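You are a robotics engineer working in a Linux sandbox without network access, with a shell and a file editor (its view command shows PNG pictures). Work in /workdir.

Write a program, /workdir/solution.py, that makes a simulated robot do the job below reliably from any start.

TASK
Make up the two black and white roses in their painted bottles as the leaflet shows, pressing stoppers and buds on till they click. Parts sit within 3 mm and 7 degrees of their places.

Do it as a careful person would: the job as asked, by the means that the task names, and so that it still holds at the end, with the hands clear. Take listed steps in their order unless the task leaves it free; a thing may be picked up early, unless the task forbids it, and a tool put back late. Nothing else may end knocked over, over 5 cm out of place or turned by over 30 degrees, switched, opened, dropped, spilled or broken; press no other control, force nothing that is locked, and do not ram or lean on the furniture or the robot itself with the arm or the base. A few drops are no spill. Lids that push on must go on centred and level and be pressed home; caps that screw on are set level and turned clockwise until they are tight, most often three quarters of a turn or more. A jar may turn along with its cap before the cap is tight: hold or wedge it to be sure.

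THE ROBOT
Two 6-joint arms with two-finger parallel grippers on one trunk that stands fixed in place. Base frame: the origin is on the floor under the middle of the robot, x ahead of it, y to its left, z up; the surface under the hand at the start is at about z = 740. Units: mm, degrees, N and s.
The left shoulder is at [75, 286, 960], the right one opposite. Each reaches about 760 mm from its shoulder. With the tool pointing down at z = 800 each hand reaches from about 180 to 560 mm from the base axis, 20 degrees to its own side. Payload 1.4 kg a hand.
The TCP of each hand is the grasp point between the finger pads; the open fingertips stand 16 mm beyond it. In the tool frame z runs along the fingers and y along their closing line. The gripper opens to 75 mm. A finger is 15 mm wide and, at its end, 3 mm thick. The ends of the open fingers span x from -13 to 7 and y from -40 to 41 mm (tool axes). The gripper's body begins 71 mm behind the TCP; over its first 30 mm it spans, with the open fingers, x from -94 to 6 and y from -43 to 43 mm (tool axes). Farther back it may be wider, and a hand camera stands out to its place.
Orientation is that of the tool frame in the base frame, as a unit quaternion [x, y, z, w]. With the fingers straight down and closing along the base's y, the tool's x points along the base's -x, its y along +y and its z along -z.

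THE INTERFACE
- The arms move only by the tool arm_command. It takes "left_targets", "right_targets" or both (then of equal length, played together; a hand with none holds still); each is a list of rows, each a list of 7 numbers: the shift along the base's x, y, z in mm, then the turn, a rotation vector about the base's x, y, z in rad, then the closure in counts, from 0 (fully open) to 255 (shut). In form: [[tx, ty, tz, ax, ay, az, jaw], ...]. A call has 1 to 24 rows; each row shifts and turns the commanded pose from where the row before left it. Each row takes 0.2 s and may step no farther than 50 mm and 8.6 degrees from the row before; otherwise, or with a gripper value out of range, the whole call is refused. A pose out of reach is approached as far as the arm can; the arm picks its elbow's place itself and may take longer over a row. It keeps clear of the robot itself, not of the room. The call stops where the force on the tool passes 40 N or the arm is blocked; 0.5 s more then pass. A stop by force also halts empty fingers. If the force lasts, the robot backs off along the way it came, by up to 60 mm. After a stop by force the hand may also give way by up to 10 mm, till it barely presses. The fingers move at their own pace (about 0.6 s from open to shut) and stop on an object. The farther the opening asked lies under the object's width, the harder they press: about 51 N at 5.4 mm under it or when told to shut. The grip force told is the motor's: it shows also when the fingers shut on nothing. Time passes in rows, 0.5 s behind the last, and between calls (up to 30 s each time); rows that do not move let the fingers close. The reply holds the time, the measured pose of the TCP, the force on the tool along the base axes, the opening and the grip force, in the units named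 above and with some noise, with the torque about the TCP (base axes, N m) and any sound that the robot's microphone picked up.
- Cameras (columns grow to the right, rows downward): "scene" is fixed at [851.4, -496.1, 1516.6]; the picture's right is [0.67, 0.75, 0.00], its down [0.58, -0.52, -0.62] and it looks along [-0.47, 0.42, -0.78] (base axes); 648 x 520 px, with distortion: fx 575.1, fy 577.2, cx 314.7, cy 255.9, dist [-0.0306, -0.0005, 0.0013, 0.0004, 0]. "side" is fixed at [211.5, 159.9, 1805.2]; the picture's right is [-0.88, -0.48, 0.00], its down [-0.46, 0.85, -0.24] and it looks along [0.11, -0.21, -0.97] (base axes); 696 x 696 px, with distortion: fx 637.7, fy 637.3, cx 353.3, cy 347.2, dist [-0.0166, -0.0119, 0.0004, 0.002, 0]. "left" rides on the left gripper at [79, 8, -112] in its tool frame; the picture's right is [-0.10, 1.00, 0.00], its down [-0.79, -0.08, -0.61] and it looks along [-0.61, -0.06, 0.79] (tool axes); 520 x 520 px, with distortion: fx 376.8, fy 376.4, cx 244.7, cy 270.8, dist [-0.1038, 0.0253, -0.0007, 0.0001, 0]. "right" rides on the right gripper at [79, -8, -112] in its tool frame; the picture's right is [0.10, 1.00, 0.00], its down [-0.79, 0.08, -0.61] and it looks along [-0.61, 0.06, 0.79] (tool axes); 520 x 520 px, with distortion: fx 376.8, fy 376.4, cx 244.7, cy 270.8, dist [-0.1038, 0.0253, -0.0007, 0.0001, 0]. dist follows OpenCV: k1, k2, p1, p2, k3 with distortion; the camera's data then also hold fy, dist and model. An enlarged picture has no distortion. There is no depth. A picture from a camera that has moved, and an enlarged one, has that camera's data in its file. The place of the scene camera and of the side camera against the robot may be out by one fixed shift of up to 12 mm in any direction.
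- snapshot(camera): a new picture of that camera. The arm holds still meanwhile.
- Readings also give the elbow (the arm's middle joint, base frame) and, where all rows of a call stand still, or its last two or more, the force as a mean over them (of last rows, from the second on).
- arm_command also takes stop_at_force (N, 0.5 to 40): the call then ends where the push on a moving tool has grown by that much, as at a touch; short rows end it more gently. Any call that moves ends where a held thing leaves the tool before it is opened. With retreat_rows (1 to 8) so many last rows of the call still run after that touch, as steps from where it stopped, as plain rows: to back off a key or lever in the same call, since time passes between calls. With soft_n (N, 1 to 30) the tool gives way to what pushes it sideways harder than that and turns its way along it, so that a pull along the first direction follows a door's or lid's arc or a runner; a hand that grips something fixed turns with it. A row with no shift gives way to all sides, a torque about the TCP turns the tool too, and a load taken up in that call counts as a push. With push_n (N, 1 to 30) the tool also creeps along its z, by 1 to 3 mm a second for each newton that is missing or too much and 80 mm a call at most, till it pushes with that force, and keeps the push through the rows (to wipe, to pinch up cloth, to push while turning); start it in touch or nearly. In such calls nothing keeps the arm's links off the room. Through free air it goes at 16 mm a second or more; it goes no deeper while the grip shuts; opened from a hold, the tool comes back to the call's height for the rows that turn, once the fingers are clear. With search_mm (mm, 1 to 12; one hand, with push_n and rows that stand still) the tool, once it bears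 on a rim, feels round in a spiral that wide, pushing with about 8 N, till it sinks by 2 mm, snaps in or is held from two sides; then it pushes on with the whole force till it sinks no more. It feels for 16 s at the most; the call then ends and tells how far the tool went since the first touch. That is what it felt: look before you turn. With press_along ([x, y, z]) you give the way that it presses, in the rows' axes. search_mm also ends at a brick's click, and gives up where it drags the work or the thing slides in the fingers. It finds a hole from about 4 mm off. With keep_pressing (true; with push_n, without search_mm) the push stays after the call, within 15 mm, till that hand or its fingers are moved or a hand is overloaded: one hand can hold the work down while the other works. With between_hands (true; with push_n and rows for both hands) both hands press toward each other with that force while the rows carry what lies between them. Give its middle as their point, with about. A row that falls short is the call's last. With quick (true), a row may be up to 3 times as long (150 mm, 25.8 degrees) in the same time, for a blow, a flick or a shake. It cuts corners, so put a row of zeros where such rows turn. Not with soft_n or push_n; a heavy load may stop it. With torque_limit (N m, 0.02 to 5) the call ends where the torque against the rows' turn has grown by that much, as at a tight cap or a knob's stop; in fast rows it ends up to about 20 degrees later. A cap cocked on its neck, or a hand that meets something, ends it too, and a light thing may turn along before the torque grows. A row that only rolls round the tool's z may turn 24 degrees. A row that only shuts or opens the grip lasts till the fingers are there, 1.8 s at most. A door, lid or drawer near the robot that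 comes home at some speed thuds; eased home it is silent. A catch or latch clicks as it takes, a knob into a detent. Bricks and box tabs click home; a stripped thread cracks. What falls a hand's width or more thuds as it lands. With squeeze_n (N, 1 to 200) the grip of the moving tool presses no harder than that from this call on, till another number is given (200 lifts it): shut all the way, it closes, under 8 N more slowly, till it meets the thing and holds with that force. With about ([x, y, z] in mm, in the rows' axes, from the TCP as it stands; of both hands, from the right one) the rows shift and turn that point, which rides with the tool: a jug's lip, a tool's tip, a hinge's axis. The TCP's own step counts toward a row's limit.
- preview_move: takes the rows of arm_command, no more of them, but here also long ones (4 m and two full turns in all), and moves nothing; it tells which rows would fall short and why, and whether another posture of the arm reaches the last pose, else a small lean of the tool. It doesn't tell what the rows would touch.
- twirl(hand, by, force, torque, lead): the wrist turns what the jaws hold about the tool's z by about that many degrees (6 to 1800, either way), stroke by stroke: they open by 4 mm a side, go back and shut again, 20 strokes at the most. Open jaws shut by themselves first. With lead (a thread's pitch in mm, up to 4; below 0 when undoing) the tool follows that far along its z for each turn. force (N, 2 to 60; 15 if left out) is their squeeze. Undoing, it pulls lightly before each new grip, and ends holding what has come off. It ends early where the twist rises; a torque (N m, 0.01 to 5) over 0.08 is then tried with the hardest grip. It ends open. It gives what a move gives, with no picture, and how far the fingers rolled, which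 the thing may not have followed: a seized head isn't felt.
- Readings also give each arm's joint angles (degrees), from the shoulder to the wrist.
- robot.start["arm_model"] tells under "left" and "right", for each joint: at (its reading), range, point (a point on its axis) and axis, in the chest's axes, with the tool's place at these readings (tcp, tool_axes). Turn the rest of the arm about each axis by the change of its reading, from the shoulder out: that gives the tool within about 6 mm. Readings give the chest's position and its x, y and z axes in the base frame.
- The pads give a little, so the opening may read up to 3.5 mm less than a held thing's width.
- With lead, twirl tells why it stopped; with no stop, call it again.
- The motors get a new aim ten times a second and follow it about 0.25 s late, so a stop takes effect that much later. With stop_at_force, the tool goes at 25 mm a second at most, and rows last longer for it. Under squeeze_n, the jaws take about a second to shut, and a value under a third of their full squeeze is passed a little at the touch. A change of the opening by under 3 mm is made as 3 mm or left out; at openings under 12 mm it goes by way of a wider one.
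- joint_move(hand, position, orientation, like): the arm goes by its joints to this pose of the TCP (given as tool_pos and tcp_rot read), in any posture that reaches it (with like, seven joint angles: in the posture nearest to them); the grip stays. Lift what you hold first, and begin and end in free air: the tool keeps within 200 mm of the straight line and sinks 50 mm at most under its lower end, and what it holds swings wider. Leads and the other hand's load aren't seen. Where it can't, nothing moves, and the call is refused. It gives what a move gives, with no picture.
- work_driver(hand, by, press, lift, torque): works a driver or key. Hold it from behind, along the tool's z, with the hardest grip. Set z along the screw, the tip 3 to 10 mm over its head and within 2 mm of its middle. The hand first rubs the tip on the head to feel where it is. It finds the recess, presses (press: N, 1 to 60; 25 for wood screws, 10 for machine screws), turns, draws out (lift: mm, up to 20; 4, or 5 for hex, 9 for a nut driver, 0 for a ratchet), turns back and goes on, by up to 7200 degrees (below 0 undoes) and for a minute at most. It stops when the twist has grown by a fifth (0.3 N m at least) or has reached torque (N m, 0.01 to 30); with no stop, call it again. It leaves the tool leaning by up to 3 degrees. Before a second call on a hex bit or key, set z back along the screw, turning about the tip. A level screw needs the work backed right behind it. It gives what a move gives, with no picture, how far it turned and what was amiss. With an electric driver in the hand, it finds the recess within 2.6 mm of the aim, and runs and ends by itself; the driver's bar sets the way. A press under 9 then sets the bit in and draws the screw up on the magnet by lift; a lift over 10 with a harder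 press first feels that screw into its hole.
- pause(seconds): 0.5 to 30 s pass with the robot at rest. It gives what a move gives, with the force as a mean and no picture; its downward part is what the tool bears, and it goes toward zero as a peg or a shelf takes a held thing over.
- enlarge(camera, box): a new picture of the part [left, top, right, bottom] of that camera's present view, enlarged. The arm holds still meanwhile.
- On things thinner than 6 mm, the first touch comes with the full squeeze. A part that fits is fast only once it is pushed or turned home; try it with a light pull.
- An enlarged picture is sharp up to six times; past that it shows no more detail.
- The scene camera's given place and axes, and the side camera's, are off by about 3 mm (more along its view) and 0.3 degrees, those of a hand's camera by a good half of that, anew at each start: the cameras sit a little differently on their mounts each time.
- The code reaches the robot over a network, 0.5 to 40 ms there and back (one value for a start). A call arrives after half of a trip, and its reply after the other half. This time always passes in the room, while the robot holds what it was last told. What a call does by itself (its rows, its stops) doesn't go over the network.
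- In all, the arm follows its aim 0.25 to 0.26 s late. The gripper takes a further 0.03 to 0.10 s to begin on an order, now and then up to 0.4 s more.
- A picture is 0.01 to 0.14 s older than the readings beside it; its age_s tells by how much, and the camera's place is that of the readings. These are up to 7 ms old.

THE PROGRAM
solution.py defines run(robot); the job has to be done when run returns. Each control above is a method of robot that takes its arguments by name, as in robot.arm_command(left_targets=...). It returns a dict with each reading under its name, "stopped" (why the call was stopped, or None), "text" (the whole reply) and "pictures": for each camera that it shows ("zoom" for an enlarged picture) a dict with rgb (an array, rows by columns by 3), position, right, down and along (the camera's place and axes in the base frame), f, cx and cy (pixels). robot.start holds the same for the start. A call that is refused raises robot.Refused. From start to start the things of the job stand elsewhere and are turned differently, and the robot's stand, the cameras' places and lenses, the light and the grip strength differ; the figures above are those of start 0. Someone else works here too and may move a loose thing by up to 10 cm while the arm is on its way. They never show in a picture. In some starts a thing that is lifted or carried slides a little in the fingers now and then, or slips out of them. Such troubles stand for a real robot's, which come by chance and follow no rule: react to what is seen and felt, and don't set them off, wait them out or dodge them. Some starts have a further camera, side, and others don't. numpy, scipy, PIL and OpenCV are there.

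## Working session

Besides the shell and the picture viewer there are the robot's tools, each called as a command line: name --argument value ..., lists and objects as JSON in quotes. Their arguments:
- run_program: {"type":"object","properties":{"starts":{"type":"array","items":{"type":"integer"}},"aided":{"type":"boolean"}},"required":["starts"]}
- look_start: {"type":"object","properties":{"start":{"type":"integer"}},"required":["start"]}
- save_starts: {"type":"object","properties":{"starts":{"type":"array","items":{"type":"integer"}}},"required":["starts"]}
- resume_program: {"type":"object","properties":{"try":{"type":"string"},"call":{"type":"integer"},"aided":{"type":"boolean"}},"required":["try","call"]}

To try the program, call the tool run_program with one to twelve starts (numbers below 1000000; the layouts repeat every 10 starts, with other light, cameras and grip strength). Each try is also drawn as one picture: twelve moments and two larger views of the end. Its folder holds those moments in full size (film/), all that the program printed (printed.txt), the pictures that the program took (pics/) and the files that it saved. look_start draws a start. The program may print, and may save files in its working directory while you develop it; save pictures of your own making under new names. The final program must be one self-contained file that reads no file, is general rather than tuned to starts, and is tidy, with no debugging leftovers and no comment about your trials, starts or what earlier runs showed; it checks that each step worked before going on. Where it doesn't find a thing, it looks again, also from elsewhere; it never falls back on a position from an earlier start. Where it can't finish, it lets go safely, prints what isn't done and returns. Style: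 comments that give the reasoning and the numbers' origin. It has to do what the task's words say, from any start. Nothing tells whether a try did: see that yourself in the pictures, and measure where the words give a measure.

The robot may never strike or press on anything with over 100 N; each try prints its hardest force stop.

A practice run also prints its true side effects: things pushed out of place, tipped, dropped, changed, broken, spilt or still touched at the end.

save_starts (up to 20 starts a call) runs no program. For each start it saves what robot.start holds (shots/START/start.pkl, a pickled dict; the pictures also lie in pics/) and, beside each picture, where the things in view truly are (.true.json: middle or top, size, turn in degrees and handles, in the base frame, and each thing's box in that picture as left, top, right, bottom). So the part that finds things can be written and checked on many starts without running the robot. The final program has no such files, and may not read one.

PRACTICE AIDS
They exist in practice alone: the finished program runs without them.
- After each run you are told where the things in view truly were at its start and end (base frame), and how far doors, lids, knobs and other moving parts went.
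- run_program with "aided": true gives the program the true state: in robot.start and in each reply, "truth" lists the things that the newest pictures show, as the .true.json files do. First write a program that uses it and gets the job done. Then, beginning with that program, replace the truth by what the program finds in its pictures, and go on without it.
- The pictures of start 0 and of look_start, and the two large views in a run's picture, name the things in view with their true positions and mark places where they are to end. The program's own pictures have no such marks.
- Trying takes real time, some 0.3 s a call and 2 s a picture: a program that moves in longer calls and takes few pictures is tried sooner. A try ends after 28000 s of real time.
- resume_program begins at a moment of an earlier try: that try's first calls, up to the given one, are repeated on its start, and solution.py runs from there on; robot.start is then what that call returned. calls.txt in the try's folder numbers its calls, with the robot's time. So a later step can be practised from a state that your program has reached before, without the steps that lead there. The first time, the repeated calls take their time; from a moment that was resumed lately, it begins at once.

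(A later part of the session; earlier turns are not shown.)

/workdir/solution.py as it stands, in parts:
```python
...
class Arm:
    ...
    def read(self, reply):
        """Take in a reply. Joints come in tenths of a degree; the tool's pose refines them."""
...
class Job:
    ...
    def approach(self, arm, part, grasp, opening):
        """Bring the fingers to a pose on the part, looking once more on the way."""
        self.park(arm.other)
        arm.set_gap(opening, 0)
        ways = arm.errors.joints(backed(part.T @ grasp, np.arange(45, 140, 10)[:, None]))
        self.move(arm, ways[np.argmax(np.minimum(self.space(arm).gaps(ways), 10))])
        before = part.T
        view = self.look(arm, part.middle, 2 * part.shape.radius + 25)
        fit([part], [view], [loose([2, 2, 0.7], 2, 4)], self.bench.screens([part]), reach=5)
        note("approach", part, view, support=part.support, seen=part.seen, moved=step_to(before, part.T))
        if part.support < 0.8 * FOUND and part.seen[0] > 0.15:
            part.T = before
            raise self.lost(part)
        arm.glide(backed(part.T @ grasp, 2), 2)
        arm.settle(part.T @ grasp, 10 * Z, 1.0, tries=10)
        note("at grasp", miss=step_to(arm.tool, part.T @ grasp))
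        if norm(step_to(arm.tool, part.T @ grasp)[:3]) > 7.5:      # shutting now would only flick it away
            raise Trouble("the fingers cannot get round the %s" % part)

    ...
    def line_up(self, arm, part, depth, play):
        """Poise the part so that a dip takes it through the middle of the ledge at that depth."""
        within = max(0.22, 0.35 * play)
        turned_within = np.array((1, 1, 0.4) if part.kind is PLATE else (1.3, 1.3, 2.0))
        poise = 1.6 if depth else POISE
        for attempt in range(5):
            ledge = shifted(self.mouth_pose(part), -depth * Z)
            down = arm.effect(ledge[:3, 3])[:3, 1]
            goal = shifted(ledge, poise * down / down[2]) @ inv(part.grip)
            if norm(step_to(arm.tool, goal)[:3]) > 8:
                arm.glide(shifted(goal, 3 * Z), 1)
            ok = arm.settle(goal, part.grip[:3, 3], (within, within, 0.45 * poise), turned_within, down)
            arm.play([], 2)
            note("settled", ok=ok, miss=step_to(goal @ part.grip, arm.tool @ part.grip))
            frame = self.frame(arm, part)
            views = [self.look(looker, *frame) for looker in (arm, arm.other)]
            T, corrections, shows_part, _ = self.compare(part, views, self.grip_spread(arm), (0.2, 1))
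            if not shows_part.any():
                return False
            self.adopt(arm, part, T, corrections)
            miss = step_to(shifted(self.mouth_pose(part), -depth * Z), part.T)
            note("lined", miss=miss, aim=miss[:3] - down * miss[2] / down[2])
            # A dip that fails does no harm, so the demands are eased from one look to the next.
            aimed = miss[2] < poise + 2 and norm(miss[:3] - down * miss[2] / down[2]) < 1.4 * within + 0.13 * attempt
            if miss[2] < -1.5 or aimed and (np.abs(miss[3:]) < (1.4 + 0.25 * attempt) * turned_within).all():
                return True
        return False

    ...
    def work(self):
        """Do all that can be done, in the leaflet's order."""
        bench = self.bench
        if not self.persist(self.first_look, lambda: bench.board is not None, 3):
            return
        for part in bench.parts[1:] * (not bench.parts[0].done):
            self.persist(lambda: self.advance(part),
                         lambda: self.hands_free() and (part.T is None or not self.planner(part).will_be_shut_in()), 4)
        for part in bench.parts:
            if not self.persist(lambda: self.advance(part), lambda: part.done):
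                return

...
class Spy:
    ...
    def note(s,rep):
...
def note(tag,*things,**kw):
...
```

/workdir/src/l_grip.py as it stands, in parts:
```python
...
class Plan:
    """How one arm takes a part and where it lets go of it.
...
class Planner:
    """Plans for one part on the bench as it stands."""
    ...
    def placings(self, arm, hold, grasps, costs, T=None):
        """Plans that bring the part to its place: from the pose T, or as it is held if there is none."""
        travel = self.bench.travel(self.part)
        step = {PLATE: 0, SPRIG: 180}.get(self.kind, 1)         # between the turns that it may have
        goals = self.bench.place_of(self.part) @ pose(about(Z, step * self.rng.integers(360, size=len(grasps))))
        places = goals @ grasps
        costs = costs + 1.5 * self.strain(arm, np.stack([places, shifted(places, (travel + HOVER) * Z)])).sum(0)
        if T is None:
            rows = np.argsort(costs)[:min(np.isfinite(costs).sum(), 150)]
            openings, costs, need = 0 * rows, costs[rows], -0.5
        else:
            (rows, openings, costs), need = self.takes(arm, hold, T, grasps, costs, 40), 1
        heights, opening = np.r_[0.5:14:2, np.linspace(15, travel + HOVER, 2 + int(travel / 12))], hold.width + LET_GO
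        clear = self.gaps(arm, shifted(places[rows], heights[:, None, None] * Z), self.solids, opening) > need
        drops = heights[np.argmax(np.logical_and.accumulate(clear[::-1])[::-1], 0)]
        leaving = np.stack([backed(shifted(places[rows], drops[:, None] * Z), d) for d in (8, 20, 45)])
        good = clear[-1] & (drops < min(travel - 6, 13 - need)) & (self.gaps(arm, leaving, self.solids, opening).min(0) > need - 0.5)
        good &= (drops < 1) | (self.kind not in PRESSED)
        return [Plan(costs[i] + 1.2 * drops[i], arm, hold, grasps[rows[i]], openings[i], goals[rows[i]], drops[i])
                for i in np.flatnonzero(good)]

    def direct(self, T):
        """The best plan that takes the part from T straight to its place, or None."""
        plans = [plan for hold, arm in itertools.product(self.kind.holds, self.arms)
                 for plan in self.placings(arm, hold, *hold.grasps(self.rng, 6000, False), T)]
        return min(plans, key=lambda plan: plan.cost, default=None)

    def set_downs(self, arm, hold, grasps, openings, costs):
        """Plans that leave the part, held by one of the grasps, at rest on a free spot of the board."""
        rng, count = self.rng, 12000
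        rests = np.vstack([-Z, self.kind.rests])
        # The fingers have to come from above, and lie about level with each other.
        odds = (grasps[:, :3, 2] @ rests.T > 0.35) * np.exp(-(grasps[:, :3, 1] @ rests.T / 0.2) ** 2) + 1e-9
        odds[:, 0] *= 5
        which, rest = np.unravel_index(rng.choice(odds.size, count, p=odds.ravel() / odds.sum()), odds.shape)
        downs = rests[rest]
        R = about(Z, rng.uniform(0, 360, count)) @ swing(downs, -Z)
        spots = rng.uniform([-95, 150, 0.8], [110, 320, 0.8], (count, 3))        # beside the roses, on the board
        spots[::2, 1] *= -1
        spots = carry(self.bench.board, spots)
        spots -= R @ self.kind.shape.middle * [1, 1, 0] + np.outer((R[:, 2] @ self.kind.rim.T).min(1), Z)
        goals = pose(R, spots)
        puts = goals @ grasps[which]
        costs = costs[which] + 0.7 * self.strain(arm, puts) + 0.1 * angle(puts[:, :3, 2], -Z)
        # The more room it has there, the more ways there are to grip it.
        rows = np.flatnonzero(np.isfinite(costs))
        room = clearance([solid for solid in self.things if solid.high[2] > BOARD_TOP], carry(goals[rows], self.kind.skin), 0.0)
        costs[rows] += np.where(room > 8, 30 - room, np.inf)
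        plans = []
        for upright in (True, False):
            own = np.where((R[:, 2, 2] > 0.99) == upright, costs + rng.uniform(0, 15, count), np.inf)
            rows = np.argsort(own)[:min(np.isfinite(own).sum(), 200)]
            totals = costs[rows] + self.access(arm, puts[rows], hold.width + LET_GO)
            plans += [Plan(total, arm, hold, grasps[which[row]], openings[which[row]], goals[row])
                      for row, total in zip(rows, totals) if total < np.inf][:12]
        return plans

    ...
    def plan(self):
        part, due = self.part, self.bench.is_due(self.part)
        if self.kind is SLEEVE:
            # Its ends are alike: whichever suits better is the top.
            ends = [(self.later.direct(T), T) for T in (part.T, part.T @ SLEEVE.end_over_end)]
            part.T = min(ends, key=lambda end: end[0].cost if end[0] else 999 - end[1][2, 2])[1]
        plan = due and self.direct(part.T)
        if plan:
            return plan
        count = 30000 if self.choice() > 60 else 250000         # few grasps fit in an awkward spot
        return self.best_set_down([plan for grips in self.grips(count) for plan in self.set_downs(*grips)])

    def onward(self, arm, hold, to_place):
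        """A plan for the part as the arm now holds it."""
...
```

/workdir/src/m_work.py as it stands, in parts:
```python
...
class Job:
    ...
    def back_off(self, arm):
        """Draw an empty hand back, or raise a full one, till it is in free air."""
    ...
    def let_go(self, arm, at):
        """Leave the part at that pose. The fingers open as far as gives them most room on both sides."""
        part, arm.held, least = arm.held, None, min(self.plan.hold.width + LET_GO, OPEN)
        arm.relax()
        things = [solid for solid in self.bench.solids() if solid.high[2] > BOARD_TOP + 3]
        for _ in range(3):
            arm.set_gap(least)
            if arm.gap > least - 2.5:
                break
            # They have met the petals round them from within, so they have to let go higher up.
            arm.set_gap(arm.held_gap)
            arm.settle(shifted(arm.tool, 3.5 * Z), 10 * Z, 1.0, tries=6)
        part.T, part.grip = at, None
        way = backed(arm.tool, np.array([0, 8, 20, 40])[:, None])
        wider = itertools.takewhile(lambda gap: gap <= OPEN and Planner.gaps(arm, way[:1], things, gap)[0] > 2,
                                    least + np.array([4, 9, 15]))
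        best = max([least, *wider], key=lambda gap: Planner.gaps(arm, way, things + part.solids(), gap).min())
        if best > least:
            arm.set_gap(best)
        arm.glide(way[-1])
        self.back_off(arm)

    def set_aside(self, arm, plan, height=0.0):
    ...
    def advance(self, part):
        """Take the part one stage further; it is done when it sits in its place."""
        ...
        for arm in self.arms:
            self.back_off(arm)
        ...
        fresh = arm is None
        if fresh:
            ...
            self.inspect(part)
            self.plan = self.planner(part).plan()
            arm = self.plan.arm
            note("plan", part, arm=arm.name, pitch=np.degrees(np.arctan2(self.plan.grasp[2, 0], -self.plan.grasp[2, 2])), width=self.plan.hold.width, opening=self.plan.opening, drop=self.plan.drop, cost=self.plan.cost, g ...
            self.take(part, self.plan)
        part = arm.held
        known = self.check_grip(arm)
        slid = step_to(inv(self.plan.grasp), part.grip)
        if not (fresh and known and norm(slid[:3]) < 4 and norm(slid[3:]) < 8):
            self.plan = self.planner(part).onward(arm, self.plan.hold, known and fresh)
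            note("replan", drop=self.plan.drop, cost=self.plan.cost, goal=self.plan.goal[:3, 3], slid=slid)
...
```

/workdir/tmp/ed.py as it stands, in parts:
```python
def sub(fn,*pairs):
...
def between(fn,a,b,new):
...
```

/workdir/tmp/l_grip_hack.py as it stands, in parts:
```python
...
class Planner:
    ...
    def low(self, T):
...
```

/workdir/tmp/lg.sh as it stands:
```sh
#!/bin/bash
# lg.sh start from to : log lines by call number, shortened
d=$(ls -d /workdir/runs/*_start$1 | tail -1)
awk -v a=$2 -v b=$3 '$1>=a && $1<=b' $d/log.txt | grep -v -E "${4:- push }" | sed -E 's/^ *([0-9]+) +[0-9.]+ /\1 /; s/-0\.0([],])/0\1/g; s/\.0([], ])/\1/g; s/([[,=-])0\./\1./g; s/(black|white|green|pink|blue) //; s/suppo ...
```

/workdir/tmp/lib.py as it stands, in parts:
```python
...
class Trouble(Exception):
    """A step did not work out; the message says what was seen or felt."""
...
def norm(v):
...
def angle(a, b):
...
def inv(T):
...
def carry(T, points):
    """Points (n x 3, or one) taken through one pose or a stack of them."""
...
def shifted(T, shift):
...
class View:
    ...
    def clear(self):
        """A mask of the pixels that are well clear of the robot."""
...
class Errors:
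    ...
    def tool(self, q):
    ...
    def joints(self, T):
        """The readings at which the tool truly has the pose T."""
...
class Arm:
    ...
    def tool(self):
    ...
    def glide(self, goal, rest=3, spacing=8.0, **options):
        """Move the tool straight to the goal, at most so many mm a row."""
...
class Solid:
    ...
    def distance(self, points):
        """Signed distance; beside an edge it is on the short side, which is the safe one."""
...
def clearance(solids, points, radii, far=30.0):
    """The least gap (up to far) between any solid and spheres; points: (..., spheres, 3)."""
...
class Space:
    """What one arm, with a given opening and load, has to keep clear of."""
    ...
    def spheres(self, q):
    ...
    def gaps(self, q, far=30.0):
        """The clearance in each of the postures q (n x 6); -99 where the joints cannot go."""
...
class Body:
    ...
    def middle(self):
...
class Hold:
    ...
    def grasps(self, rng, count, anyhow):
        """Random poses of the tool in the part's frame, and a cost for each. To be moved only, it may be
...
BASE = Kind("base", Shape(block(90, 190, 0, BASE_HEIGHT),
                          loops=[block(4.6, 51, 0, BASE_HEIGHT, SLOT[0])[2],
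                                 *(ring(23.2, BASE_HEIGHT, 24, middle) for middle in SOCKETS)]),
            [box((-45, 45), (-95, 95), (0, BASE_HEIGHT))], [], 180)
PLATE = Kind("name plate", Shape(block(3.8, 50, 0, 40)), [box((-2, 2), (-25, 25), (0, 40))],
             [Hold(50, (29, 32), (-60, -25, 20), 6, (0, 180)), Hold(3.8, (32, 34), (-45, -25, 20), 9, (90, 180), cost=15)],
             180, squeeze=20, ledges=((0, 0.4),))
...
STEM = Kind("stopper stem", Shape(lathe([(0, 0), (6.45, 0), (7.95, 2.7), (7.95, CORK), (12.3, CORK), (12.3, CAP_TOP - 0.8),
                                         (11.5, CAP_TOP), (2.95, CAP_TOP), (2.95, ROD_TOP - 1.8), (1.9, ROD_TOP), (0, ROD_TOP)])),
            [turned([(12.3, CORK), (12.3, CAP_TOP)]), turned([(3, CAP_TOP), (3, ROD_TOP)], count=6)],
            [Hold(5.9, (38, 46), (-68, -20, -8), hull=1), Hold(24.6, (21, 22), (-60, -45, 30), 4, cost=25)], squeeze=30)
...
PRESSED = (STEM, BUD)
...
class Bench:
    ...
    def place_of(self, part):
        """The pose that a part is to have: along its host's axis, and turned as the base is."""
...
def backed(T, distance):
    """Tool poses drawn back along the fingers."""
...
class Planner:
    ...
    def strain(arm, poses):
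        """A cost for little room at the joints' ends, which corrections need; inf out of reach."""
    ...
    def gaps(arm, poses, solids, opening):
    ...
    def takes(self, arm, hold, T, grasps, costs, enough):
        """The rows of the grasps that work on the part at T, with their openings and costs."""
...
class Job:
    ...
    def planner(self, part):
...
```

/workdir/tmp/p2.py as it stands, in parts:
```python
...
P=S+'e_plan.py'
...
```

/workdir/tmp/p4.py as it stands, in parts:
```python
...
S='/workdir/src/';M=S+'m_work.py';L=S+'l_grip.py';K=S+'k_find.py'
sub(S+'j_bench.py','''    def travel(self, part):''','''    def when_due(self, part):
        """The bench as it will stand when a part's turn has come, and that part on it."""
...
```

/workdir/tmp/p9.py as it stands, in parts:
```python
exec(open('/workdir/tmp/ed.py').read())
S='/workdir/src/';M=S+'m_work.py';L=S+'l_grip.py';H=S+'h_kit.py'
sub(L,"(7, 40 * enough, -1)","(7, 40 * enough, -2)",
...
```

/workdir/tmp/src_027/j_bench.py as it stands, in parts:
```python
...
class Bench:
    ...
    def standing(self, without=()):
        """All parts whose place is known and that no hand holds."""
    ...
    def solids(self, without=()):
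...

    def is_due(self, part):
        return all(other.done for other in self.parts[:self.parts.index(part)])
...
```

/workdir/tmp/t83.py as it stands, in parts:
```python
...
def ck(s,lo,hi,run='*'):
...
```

```bash
cd /workdir/tmp; cat > t92.py <<'E'
from t83 import *
job,c=ck(91,0,110,'028')[0];p=job.bench.parts[0];P=job.planner(p);hold=PLATE.holds[0];b=job.bench
for arm in job.arms:
    g,cost=hold.grasps(P.rng,6000,False);pit=np.degrees(np.arctan2(g[:,2,0],-g[:,2,2]))
    places=b.place_of(p)@g
    st=P.strain(arm,np.stack([places,shifted(places,29*Z)])).sum(0)
    rows,op,cs=P.takes(arm,hold,p.T,g,cost+1.5*st,40);print(len(rows),np.percentile(pit[rows],[0,50,100]))
    for d in (0,8,20,45):
        T=backed(shifted(places[rows],.5*Z),d);gp=P.gaps(arm,T,P.solids,56);print(d,np.percentile(gp,[0,50,100]).round(1),'trunk only',np.percentile(P.gaps(arm,T,[],56),[0,50,100]).round(1),arm.errors.joints(T[0]).round())
print(job.arms[0].limits.T)
E
python3 t92.py
```

```text
108 [-48.99 -45.59 -41.66]
0 [ 7.8 10.  12. ] trunk only [12. 12. 12.] [ 52.  32. 113.   4. 124.  43.]
8 [12. 12. 12.] trunk only [12. 12. 12.] [ 53.  31. 114.   5. 125.  44.]
20 [ 9.2 12.  12. ] trunk only [ 9.2 12.  12. ] [ 54.  29. 115.   7. 125.  45.]
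45 [-9.4 -4.5 -1.7] trunk only [-9.4 -4.5 -1.7] [ 56.  25. 116.  11. 126.  47.]
129 [-49.41 -45.94 -41.88]
0 [ 7.9  9.9 12. ] trunk only [12. 12. 12.] [ 51.  31. 116.   1. 124.  43.]
8 [12. 12. 12.] trunk only [12. 12. 12.] [ 52.  30. 116.   2. 125.  43.]
20 [ 8.3 12.  12. ] trunk only [ 8.3 12.  12. ] [ 53.  28. 117.   4. 125.  44.]
45 [-10.7  -4.5  -1.7] trunk only [-10.7  -4.5  -1.7] [ 55.  24. 118.   8. 126.  47.]
[[-148.  -88.    2.  -88.    2. -118.]
 [ 173.  118.  175.   88.  178.  118.]]
```

```bash
cd /workdir/src; cat > ../tmp/x.py <<'E'
from ed import *
between('l_grip.py','        leaving = np.stack([backed(','    def direct(','''        leaving = np.stack([backed(shifted(places[rows], drops[:, None] * Z), d) for d in (8, 20, 45)])
        leaving = self.gaps(arm, leaving, self.solids, opening) > need - 0.5
        good = clear[-1] & leaving[:2].all(0) & (drops < (1 if self.kind in PRESSED else min(travel - 6, 13 - need)))
        costs = costs + 1.2 * drops + 60 * ~leaving[2]
        return [Plan(costs[i], arm, hold, grasps[rows[i]], openings[i], goals[rows[i]], drops[i]) for i in np.flatnonzero(good)]

''')
sub('l_grip.py','''        rests = np.vstack([-Z, self.kind.rests])
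''','''        # On its thin edges the plate would fall over.
        rests = np.array([X, -X]) if self.kind is PLATE else np.vstack([-Z, self.kind.rests])
''','''        if plan:
            return plan
''','''        if plan:
            return plan
        if self.kind is PLATE:      # once it lies flat, no grip on it can stand it in its slot
            raise Trouble("no grip reaches the %s" % part)
''')
sub('m_work.py','''        arm.glide(way[-1])
        self.back_off(arm)
''','''        arm.glide(way[-1] if Planner.gaps(arm, way[-1:], things, best)[0] > -1 else way[-2])
        self.back_off(arm)
''','''            self.plan = self.planner(part).plan()
            arm =''','''            try:
                self.plan = self.planner(part).plan()
            except Trouble:
                neighbour = self.bench.is_due(part) and self.bench.neighbour(part)
                if not neighbour:
                    raise
                return self.advance(neighbour)      # its turn has not come, so it is only moved out of the way
            arm =''','''onward(arm, self.plan.hold, known and fresh)''','''onward(arm, self.plan.hold, known and fresh or part.kind is PLATE)''')
sub('j_bench.py','''    def is_due(''','''    def neighbour(self, part):
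        """The loose part that lies nearest to it, if that is near enough to be in a hand's way."""
        gaps = {other: clearance(other.solids(), carry(part.T, part.kind.skin)[None], 0.0, 80.0)[0]
                for other in self.standing([part]) if not other.done and other.kind not in (BASE, PLATE, STEM)}
        return min((other for other in gaps if gaps[other] < 70), key=gaps.get, default=None)

    def is_due(''')
E
PYTHONPATH=../tmp python3 ../tmp/x.py; cd ..; ./build.sh tmp/spy.py tmp/e11.py; cd tmp; python3 t91.py | grep takes; cd ..; tmp/lg.sh 93 500 575 " push | settled|as before| down |compare|lined" 200 | head -30; grep TROUBLE runs/028_start{93,103,133}/log.txt | cut -c1-250
```

```text
    l w50 takes 108 plans 108 100 | r w50 takes 134 plans 134 101 | l w3 takes 0 plans 0 None | r w3 takes 0 plans 0 None
    l w50 takes 182 plans 182 97 | r w50 takes 214 plans 214 97 | l w3 takes 0 plans 0 None | r w3 takes 0 plans 0 None
    l w50 takes 246 plans 246 47 | r w50 takes 280 plans 280 46 | l w3 takes 0 plans 0 None | r w3 takes 0 plans 0 None
    l w50 takes 95 plans 95 26 | r w50 takes 160 plans 160 9 | l w3 takes 0 plans 0 None | r w3 takes 160 plans 160 33
    l w50 takes 80 plans 80 81 | r w50 takes 160 plans 160 9 | l w3 takes 0 plans 0 None | r w3 takes 347 plans 457 87
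    l w50 takes 92 plans 92 30 | r w50 takes 160 plans 160 17 | l w3 takes 0 plans 0 None | r w3 takes 0 plans 0 None
501 inspect leaf sprig S[.78] moved=[-.2,0,.4] tilt=53.9 #42
501 plan leaf sprig arm=left pitch=19.9 width=13.2 opening=29.2 drop=.5 cost=127.8 goal=[481.2,88.5,888.9] tilt=.4 
503 approach leaf sprig S.77 V[.92] moved=[.9,.7,.1,.2,-.2,.2] #43
514 at grasp miss=[-2.2,-2.4,-2.1,.1,1,-.4] 
515 shut gap=11.5 grip=17.5 
517 grip leaf sprig S[.71,.71] V[.75] moved=[-1,.4,.2,-.8,1,1.6] gap=11.5 #44
518 TROUBLE what=Trouble('the left arm cannot reach that far') where=['<lambda>2392', 'advance2520', 'advance2356', 'put_in2296', 'move1906', 'path770'] 
518 attempt leaf sprig 
520 grip leaf sprig S[.7,.7] V[.74] moved=[-.2,0,.3,0,0,-.1] gap=11.5 #45
520 replan drop=None cost=6.2 goal=[430.9,221.9,749.5] slid=[1.7,.4,.9,-1.1,1.7,2.1] 
527 attempt leaf sprig 
531 inspect leaf sprig S[.81] moved=[1.3,.6,-.4] tilt=.3 #46
531 plan leaf sprig arm=left pitch=-38.9 width=13.2 opening=29.2 drop=.5 cost=13.6 goal=[481.2,88.5,888.9] tilt=.4 
533 approach leaf sprig S.71 V[.75] moved=[-.4,.3,-.2,.1,0,-.2] #47
535 at grasp miss=[.3,-.9,0,0,.1,-.3] 
536 shut gap=11.5 grip=19.3 
538 grip leaf sprig S[.56,.56] V[.46] moved=[.1,.2,.4,.6,-.3,1.2] gap=11.5 #48
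555 dipped force=[-3.8,.9,-1.5] off=[-.1,.3,2.6,.5,-.2,-.6] passed=True 
569 check leaf sprig off=[-.4,0,-.1,.1,.5,.2] tilt=.8 
runs/028_start93/log.txt: 419  720.6 TROUBLE  what=Trouble('the fingers cannot get round the green leaf sprig') where=['<lambda>2392', 'advance2520', 'advance2347', 'take2510', 'take2053', 'approach2049'] 
runs/028_start93/log.txt: 427  740.7 TROUBLE  what=Trouble('the green leaf sprig is not where it should be') where=['<lambda>2392', 'advance2520', 'advance2343', 'inspect2023'] 
runs/028_start93/log.txt: 518  934.5 TROUBLE  what=Trouble('the left arm cannot reach that far') where=['<lambda>2392', 'advance2520', 'advance2356', 'put_in2296', 'move1906', 'path770'] 
runs/028_start103/log.txt: 373  659.3 TROUBLE  what=Trouble('the fingers cannot get round the green leaf sprig') where=['<lambda>2392', 'advance2520', 'advance2347', 'take2510', 'take2053', 'approach2049'] 
runs/028_start103/log.txt: 450  812.5 TROUBLE  what=Trouble('the green leaf sprig does not sit right') where=['<lambda>2392', 'advance2520', 'advance2359', 'check2326'] 
runs/028_start133/log.txt: 458  773.3 TROUBLE  what=Trouble('the fingers cannot get round the green leaf sprig') where=['<lambda>2392', 'advance2520', 'advance2347', 'take2510', 'take2053', 'approach2049'] 
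```

```bash
cd /workdir; for s in 93 103 113 123 133; do echo == $s; tmp/lg.sh $s 370 600 " push | settled|as before| down |compare|lined|dipped|attempt" 200 | grep -A3 -E "plan leaf" | grep -v -E "approach|^--" | cut -c1-130; done | head -70
```

```text
== 93
405 plan leaf sprig arm=left pitch=-110.5 width=13.2 opening=20.2 drop=None cost=99.9 goal=[431.7,227.2,756.3] tilt=75.9 
419 at grasp miss=[-5.4,6.1,-12.7,-.2,1.6,0] 
501 plan leaf sprig arm=left pitch=19.9 width=13.2 opening=29.2 drop=.5 cost=127.8 goal=[481.2,88.5,888.9] tilt=.4 
514 at grasp miss=[-2.2,-2.4,-2.1,.1,1,-.4] 
515 shut gap=11.5 grip=17.5 
531 plan leaf sprig arm=left pitch=-38.9 width=13.2 opening=29.2 drop=.5 cost=13.6 goal=[481.2,88.5,888.9] tilt=.4 
535 at grasp miss=[.3,-.9,0,0,.1,-.3] 
536 shut gap=11.5 grip=19.3 
== 103
380 plan leaf sprig arm=left pitch=-115.1 width=13.2 opening=20.2 drop=None cost=87.7 goal=[426.9,-122.7,756.4] tilt=75.9 
393 at grasp miss=[-.7,-3.1,-.7,-.7,-.5,-.7] 
394 shut gap=12.5 grip=8.5 
413 plan leaf sprig arm=right pitch=-53.4 width=13.2 opening=20.2 drop=.5 cost=53.3 goal=[481.4,89.2,889.3] tilt=.5 
419 at grasp miss=[-.2,.1,-.9,-.2,0,-.1] 
420 shut gap=11.6 grip=18 
456 plan leaf sprig arm=left pitch=-38.9 width=13.2 opening=29.2 drop=.5 cost=16.9 goal=[481.4,89.2,889.3] tilt=.5 
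465 at grasp miss=[-.5,-.4,.5,.4,-.3,-.3] 
466 shut gap=11.6 grip=19 
== 113
484 plan leaf sprig arm=left pitch=-112.2 width=13.2 opening=20.2 drop=None cost=99.3 goal=[417.5,-103.5,756.3] tilt=75.9 
491 at grasp miss=[.8,.3,-.3,-.4,.4,-.3] 
492 shut gap=12.3 grip=7 
506 plan leaf sprig arm=right pitch=-54.8 width=13.2 opening=20.2 drop=.5 cost=64.6 goal=[481.2,91.5,888.5] tilt=1.4 
511 at grasp miss=[.4,-.1,0,-.6,-.5,0] 
512 shut gap=11.5 grip=19.8 
== 123
416 plan leaf sprig arm=left pitch=-110.4 width=13.2 opening=20.2 drop=None cost=96.5 goal=[392.9,233.4,760] tilt=90 
425 at grasp miss=[.2,-.9,-.4,-.2,.3,-.1] 
426 shut gap=12.1 grip=15 
437 plan leaf sprig arm=left pitch=-53.6 width=13.2 opening=20.2 drop=.5 cost=71.5 goal=[482.1,89.9,888] tilt=.4 
441 at grasp miss=[-.2,.2,-.4,-.6,-.4,.1] 
442 shut gap=12.1 grip=11.1 
== 133
444 plan leaf sprig arm=left pitch=-111.1 width=13.2 opening=20.2 drop=None cost=103.9 goal=[421.3,251,759.8] tilt=90 
458 at grasp miss=[-10.8,4.7,-15.9,-.6,4.6,-.9] 
465 plan leaf sprig arm=left pitch=-115.7 width=13.2 opening=20.2 drop=None cost=93.3 goal=[382.6,244.5,756.1] tilt=75.9 
471 at grasp miss=[-.7,.1,-.3,.4,.7,-.1] 
472 shut gap=12.4 grip=7.1 
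486 plan leaf sprig arm=left pitch=-37.5 width=13.2 opening=20.2 drop=.5 cost=54 goal=[482.1,87.8,888.4] tilt=.3 
492 at grasp miss=[-.3,.4,-.5,.6,.3,-.2] 
493 shut gap=11.8 grip=7.9 
```

```bash
cd /workdir/tmp; cat > t93.py <<'E'
from t83 import *
for s,run,c0 in ((83,'027',532),(83,'027',625),(73,'027',430),(73,'027',523),(93,'028',419),(103,'028',373),(133,'028',458)):
    job,c=ck(s,c0,c0,run)[0];p=next(p for p in job.bench.parts if not p.done);pl=job.plan;a=pl.arm;b=job.bench
    def near(q):
        sp=Space(a,[],gap=pl.opening);pts,r=sp.spheres(q[None]);out=[]
        for name,S in [('leaflet',[b.leaflet]),('hub',p.solids()[:1]),('leaves',p.solids()[1:]),('rest',[x for x in b.solids([p]) if x is not b.leaflet])]:
            g=np.array([x.distance(pts[0])-r for x in S]).min(0);i=g.argmin();out.append('%s %.1f@%s'%(name,g[i],carry(inv(a.errors.tool(q)),pts[0][i]).round().astype(int).tolist()))
        return ' '.join(out).replace(', ',',')
    print(s,c,'stall',near(a.q),'\n      goal ',near(a.errors.joints(p.T@pl.grasp)),'tool in part',carry(inv(p.T)@a.tool,16*Z).round(1),'goal',carry(pl.grasp,16*Z).round(1))
E
python3 t93.py
```

```text
83 532 stall leaflet 23.7@[-6,11,15] hub 4.8@[5,12,12] leaves 6.3@[4,-13,3] rest 14.9@[88,8,-123] 
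      goal  leaflet 21.3@[-6,11,15] hub 3.3@[-2,-12,12] leaves -0.5@[4,13,3] rest 3.9@[88,8,-123] tool in part [ 2.9 -7.4 31.7] goal [ 0.   4.8 20.5]
83 625 stall leaflet 23.4@[-6,-11,15] hub 3.7@[5,11,15] leaves 5.2@[4,13,3] rest 7.6@[88,8,-123] 
      goal  leaflet 23.3@[-6,-11,15] hub 3.5@[0,-11,15] leaves -1.7@[4,13,3] rest 6.2@[5,11,15] tool in part [-0.8  6.2 29.4] goal [-0.2 -1.4 21. ]
73 430 stall leaflet 34.6@[-6,11,15] hub 4.3@[5,-11,15] leaves 3.4@[4,13,3] rest 5.7@[88,8,-123] 
      goal  leaflet 34.1@[-6,11,15] hub 3.2@[5,-12,12] leaves -2.0@[4,13,3] rest 7.8@[88,8,-123] tool in part [-0.7 -5.6 27.1] goal [ 0.   1.7 19.5]
73 523 stall leaflet 26.9@[-6,11,15] hub 2.4@[5,11,15] leaves -0.7@[4,-12,8] rest 8.0@[88,8,-123] 
      goal  leaflet 24.9@[-6,11,15] hub 3.4@[0,-11,15] leaves -1.9@[-1,13,3] rest 1.8@[88,8,-123] tool in part [-3.   7.2 20.3] goal [-0.  -1.9 16.3]
93 419 stall leaflet 32.7@[-6,11,15] hub 3.6@[5,12,12] leaves 4.5@[4,-13,3] rest 7.7@[88,8,-123] 
      goal  leaflet 30.7@[-6,11,15] hub 3.3@[-2,-12,12] leaves -0.8@[4,13,3] rest 5.7@[5,11,15] tool in part [ 4.8 -6.6 31. ] goal [-0.   3.8 20.6]
103 373 stall leaflet 32.8@[-6,11,15] hub 6.9@[5,12,12] leaves 8.0@[4,-13,3] rest 6.8@[88,8,-123] 
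      goal  leaflet 32.8@[-6,11,15] hub 3.3@[0,-11,15] leaves 0.4@[4,13,3] rest 5.5@[88,8,-123] tool in part [ 2.5 -8.6 34.5] goal [ 0.   0.8 22.7]
133 458 stall leaflet 31.5@[-6,11,15] hub 9.5@[5,12,12] leaves 9.3@[4,-13,-3] rest 9.7@[88,8,-123] 
      goal  leaflet 32.4@[-6,11,15] hub 3.4@[-2,-12,12] leaves -1.5@[4,-13,3] rest 5.3@[5,-11,15] tool in part [-1.5  8.5 37.2] goal [ 0.4 -3.7 20.4]
```

```bash
cd /workdir/tmp; cat > t94.py <<'E'
from t83 import *
for s,run,c0 in ((83,'027',532),(83,'027',625),(73,'027',430),(73,'027',523),(93,'028',419),(103,'028',373),(133,'028',458)):
    job,c=ck(s,c0,c0,run)[0];p=next(p for p in job.bench.parts if not p.done);pl=job.plan;a=pl.arm;b=job.bench
    cam=carry(a.tool,np.array([88,8,-123.]));S=[x for x in b.solids([p]) if x is not b.leaflet]
    g=np.array([x.distance(cam[None])[0]-30 for x in S]);i=np.argsort(g)[:2]
    print(s,c,'cam',cam.round(),[(g[k].round(1),S[k].low.round(),S[k].high.round()) for k in i],'lean %d'%angle(a.tool[:3,2],-Z))
print([(str(q),q.middle.round()) for q in b.parts if q.T is not None and norm((q.middle-cam)[:2])<130],b.board[:3,3])
E
python3 t94.py | sed 's/array//g; s/np.float64//g; s/\.,/,/g'; ls ../runs/028_start133/film | head -20
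```

```text
83 532 cam [528. 212. 821.] [((14.9), ([532, 215, 748.]), ([544, 228, 776.])), ((27.8), ([558, 259, 749.]), ([593, 294, 763.]))] lean 37
83 625 cam [519. 170. 798.] [((7.6), ([426, -57, 748.]), ([518, 134, 777.])), ((14.7), ([476, 194, 749.]), ([484, 201, 761.]))] lean 44
73 430 cam [510. 188. 807.] [((5.7), ([531, 215, 749.]), ([543, 228, 777.])), ((16.1), ([475, 194, 749.]), ([483, 201, 761.]))] lean 41
73 523 cam [520. 183. 815.] [((8.0), ([531, 215, 749.]), ([543, 227, 777.])), ((20.3), ([426, -58, 749.]), ([518, 133, 778.]))] lean 37
93 419 cam [517. 183. 814.] [((7.7), ([532, 216, 749.]), ([544, 228, 777.])), ((20.4), ([427, -58, 749.]), ([519, 133, 777.]))] lean 39
103 373 cam [516. 184. 807.] [((6.8), ([532, 216, 749.]), ([544, 228, 777.])), ((15.7), ([476, 194, 749.]), ([484, 201, 761.]))] lean 43
133 458 cam [517. 171. 808.] [((9.7), ([427, -59, 749.]), ([519, 132, 777.])), ((15.8), ([532, 215, 749.]), ([544, 227, 777.]))] lean 43
[('pink bottle', ([482,  88, 819.])), ('black stopper stem', ([482,  88, 920.])), ('green sleeve', ([538, 221, 763.]))] [472.72  36.81 748.84]
00_0s.png
01_39s.png
02_66s.png
03_108s.png
04_138s.png
05_231s.png
06_291s.png
07_407s.png
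08_503s.png
09_692s.png
10_810s.png
11_924s.png
```

```bash
cd /workdir
cat > tmp/final.py <<'E'
import re,glob
s=''.join(open(f).read() for f in sorted(glob.glob('/workdir/src/[a-p]_*.py')))
out=[];depth=0
for l in s.split('\n'):
    if depth or l.lstrip().startswith('note('):
        depth+=l.count('(')-l.count(')');continue
    if l.endswith('#dev'): continue
    out.append(l)
s='\n'.join(out).replace(' * (not bench.parts[0].done)','').replace('ok = arm.settle','arm.settle')
s=re.sub(r'\n{4,}','\n\n\n',s).rstrip()+'\n'
open('/workdir/tmp/final_solution.py','w').write(s)
compile(s,'f','exec')
for i,l in enumerate(s.split('\n'),1):
    if len(l)>125: print(i,len(l),l.strip()[:60])
print(len(s.split('\n')),'lines')
E
python3 tmp/final.py; python3 tmp/lint.py tmp/final_solution.py | head -30; cat src/a_geom.py | head -120
```

```text
1284 130 (11.5, CAP_TOP), (2.95, CAP_TOP), (2.95, ROD_TOP - 1.8), (1.
1296 131 LARGE_CUP, MEDIUM_CUP, SMALL_CUP = cup("large cup", 5, 28.25
1297 127 BUD = Kind("bud", Shape(lathe([(3.5, BUD_BORE), (3.5, 0.9), 
1380 133 BEYOND = [box((200, 1300), (490, 900), (0, 875)), box((200, 
1384 132 PEGS = [(x, side * y) for side in (1, -1) for x, y in ((5, 1
1417 126 return [part for part in [self.base, *self.parts] if part.T 
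1651 126 fit_part(part, views_of(views, part.middle, min(20, 0.7 * pa
1665 140 lumps = [other for other in lumps if other is not lump and n
1780 128 return [Plan(costs[i], arm, hold, grasps[rows[i]], openings[
1808 128 room = clearance([solid for solid in self.things if solid.hi
2149 128 slips = fit(bodies, views, [scale ** 2 * spread, hosts], sel
2259 148 arm.settle(shifted(mouth, (1 - self.depth(arm, part)) * axis
2401 lines
unused local blue in shades
unused local names in mask
unused local tool in solids
unused local centre in turned
unused local count in turned
unused local gap in finger_solids
unused local side in finger_solids
unused local d in finger_solids
unused local thick in finger_solids
unused local gap in hand_spheres
unused local x in hand_spheres
unused local spots in adjust
unused local q in adjust
unused local depth in nearby_edges
unused local count in lathe
unused local middle in slab
unused local start in __init__
unused local end in __init__
unused local without in standing
unused local middle in find_base
unused local foot in find_leaflet
unused local top in find_leaflet
unused local middles in find_parts
unused local openings in placings
unused local T in direct
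unused local openings in set_downs
unused local points in watch
unused local moved in check_grip
unused local frame in line_up
unused globals ['run']
"""Make up the pair of bottle roses as the leaflet shows."""
import itertools
from functools import cached_property

import cv2
import numpy as np
from scipy import ndimage
from scipy.linalg import block_diag
from scipy.spatial import ConvexHull
from scipy.spatial.transform import Rotation

X, Y, Z = np.eye(3)


class Trouble(Exception):
    """A step did not work out; the message says what was seen or felt."""


class Click(Exception):
    """The part in the hand has been heard to snap home; whatever move is under way ends."""


# --------------------------------------------------------------------------------------
# Geometry.  Poses are 4 x 4 matrices in mm; angles are in degrees; arrays may be stacked.
# --------------------------------------------------------------------------------------

def norm(v):
    return np.linalg.norm(v, axis=-1)


def unit(v):
    v = np.asarray(v, float)
    return v / np.maximum(norm(v), 1e-12)[..., None]


def turn(rotvec):
    """Rotation matrices for rotation vectors given in degrees."""
    v = np.radians(np.asarray(rotvec, float))
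    return Rotation.from_rotvec(v.reshape(-1, 3)).as_matrix().reshape(v.shape + (3,))


def about(axis, angle):
    return turn(np.asarray(angle, float)[..., None] * axis)


def turn_of(R):
    """Rotation vectors in degrees for rotation matrices."""
    return np.degrees(Rotation.from_matrix(R.reshape(-1, 3, 3)).as_rotvec()).reshape(R.shape[:-1])


def angle(a, b):
    return np.degrees(np.arccos(np.clip((unit(a) * unit(b)).sum(-1), -1, 1)))


def pose(R=np.eye(3), p=(0, 0, 0)):
    R, p = np.asarray(R, float), np.asarray(p, float)
    T = np.zeros(np.broadcast_shapes(R.shape[:-2], p.shape[:-1]) + (4, 4))
    T[..., :3, :3], T[..., :3, 3], T[..., 3, 3] = R, p, 1
    return T


def inv(T):
    R = np.swapaxes(T[..., :3, :3], -1, -2)
    return pose(R, -(R @ T[..., :3, 3:])[..., 0])


def carry(T, points):
    """Points (n x 3, or one) taken through one pose or a stack of them."""
    points = np.asarray(points, float)
    if points.ndim == 1:
        return T[..., :3, :3] @ points + T[..., :3, 3]
    return points @ np.swapaxes(T[..., :3, :3], -1, -2) + T[..., None, :3, 3]


def nudged(T, step):
    """T shifted by step[:3] and turned about its own origin by step[3:], along world axes."""
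    step = np.asarray(step, float)
    return pose(turn(step[..., 3:]) @ T[..., :3, :3], T[..., :3, 3] + step[..., :3])


def shifted(T, shift):
    return pose(T[..., :3, :3], T[..., :3, 3] + shift)


def step_to(A, B):
    """The step for which nudged(A, step) is B."""
    R = B[..., :3, :3] @ np.swapaxes(A[..., :3, :3], -1, -2)
    return np.concatenate([B[..., :3, 3] - A[..., :3, 3], turn_of(R)], -1)


def swing(a, b):
    """The shortest rotation that takes direction a to direction b."""
    axis = np.cross(a, b)
    axis = np.where(norm(axis)[..., None] < 1e-9, np.cross(a, X + 0.37 * Y), axis)
    return turn(unit(axis) * angle(a, b)[..., None])


def grid(*axes):
    """All combinations of the given values, one flat array for each axis."""
    return [g.ravel() for g in np.meshgrid(*axes, indexing="ij")]


# Hues as log(red / green) and log(blue / green), measured in balanced pictures. Light and shade
# hardly change them. Black and white are both grey, and differ in brightness.
HUES = [("grey", 0.0, 0.0), ("grey", 0.05, -0.06), ("pink", 0.23, 0.14), ("blue", -0.18, 0.08),
        ("green", -0.38, -0.42), ("green", -0.28, -0.5), ("green", -0.23, -0.27), ("green", -0.18, -0.55),
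        ("yellow", 0.04, -0.36), ("wood", 0.2, -0.27), ("wood", 0.3, -0.42), ("wood", 0.13, -0.22),
        ("mat", -0.41, -0.14), ("mat", -0.2, -0.09)]
GRIPPER_GREY = np.array([58.7, 57.0, 55.0])         # its colour when the marble is a neutral 210


class View:
    """A picture without distortion, together with the pose of its camera."""

    def __init__(self, picture, T, arm):
        self.K = np.array([[picture["f"], 0, picture["cx"]],
                           [0, picture.get("fy", picture["f"]), picture["cy"]], [0, 0, 1.0]])
        self.rgb = np.ascontiguousarray(picture["rgb"], np.uint8)
        if "dist" in picture:
            self.rgb = cv2.undistort(self.rgb, self.K, np.asarray(picture["dist"], float))
```

```bash
cd /workdir; ls; wc -l src/*.py; python3 tmp/final.py; cat build.sh; cat tmp/final.py
```

```text
__pycache__
build.sh
pics
runs
shots
solution.py
src
start0
tmp
   204 src/a_geom.py
   110 src/b_arm.py
   264 src/c_move.py
   113 src/d_solid.py
   108 src/e_plan.py
   143 src/f_calib.py
   211 src/g_fit.py
   171 src/h_kit.py
    50 src/i_survey.py
    82 src/j_bench.py
   227 src/k_find.py
    37 src/kin0.py
   196 src/l_grip.py
   551 src/m_work.py
  2467 total
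1284 130 (11.5, CAP_TOP), (2.95, CAP_TOP), (2.95, ROD_TOP - 1.8), (1.
1296 131 LARGE_CUP, MEDIUM_CUP, SMALL_CUP = cup("large cup", 5, 28.25
1297 127 BUD = Kind("bud", Shape(lathe([(3.5, BUD_BORE), (3.5, 0.9), 
1380 133 BEYOND = [box((200, 1300), (490, 900), (0, 875)), box((200, 
1384 132 PEGS = [(x, side * y) for side in (1, -1) for x, y in ((5, 1
1417 126 return [part for part in [self.base, *self.parts] if part.T 
1651 126 fit_part(part, views_of(views, part.middle, min(20, 0.7 * pa
1665 140 lumps = [other for other in lumps if other is not lump and n
1780 128 return [Plan(costs[i], arm, hold, grasps[rows[i]], openings[
1808 128 room = clearance([solid for solid in self.things if solid.hi
2149 128 slips = fit(bodies, views, [scale ** 2 * spread, hosts], sel
2259 148 arm.settle(shifted(mouth, (1 - self.depth(arm, part)) * axis
2401 lines
#!/bin/bash
# usage: build.sh [experiment file]  -> solution.py ; always also writes tmp/lib.py for offline work
cd /workdir
cat src/[a-p]_*.py > tmp/lib.py
if [ -n "$1" ]; then cat tmp/lib.py "$@" > solution.py; else cp tmp/lib.py solution.py; fi
python3 -m py_compile solution.py
import re,glob
s=''.join(open(f).read() for f in sorted(glob.glob('/workdir/src/[a-p]_*.py')))
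out=[];depth=0
for l in s.split('\n'):
    if depth or l.lstrip().startswith('note('):
        depth+=l.count('(')-l.count(')');continue
    if l.endswith('#dev'): continue
    out.append(l)
s='\n'.join(out).replace(' * (not bench.parts[0].done)','').replace('ok = arm.settle','arm.settle')
s=re.sub(r'\n{4,}','\n\n\n',s).rstrip()+'\n'
open('/workdir/tmp/final_solution.py','w').write(s)
compile(s,'f','exec')
for i,l in enumerate(s.split('\n'),1):
    if len(l)>125: print(i,len(l),l.strip()[:60])
print(len(s.split('\n')),'lines')
```

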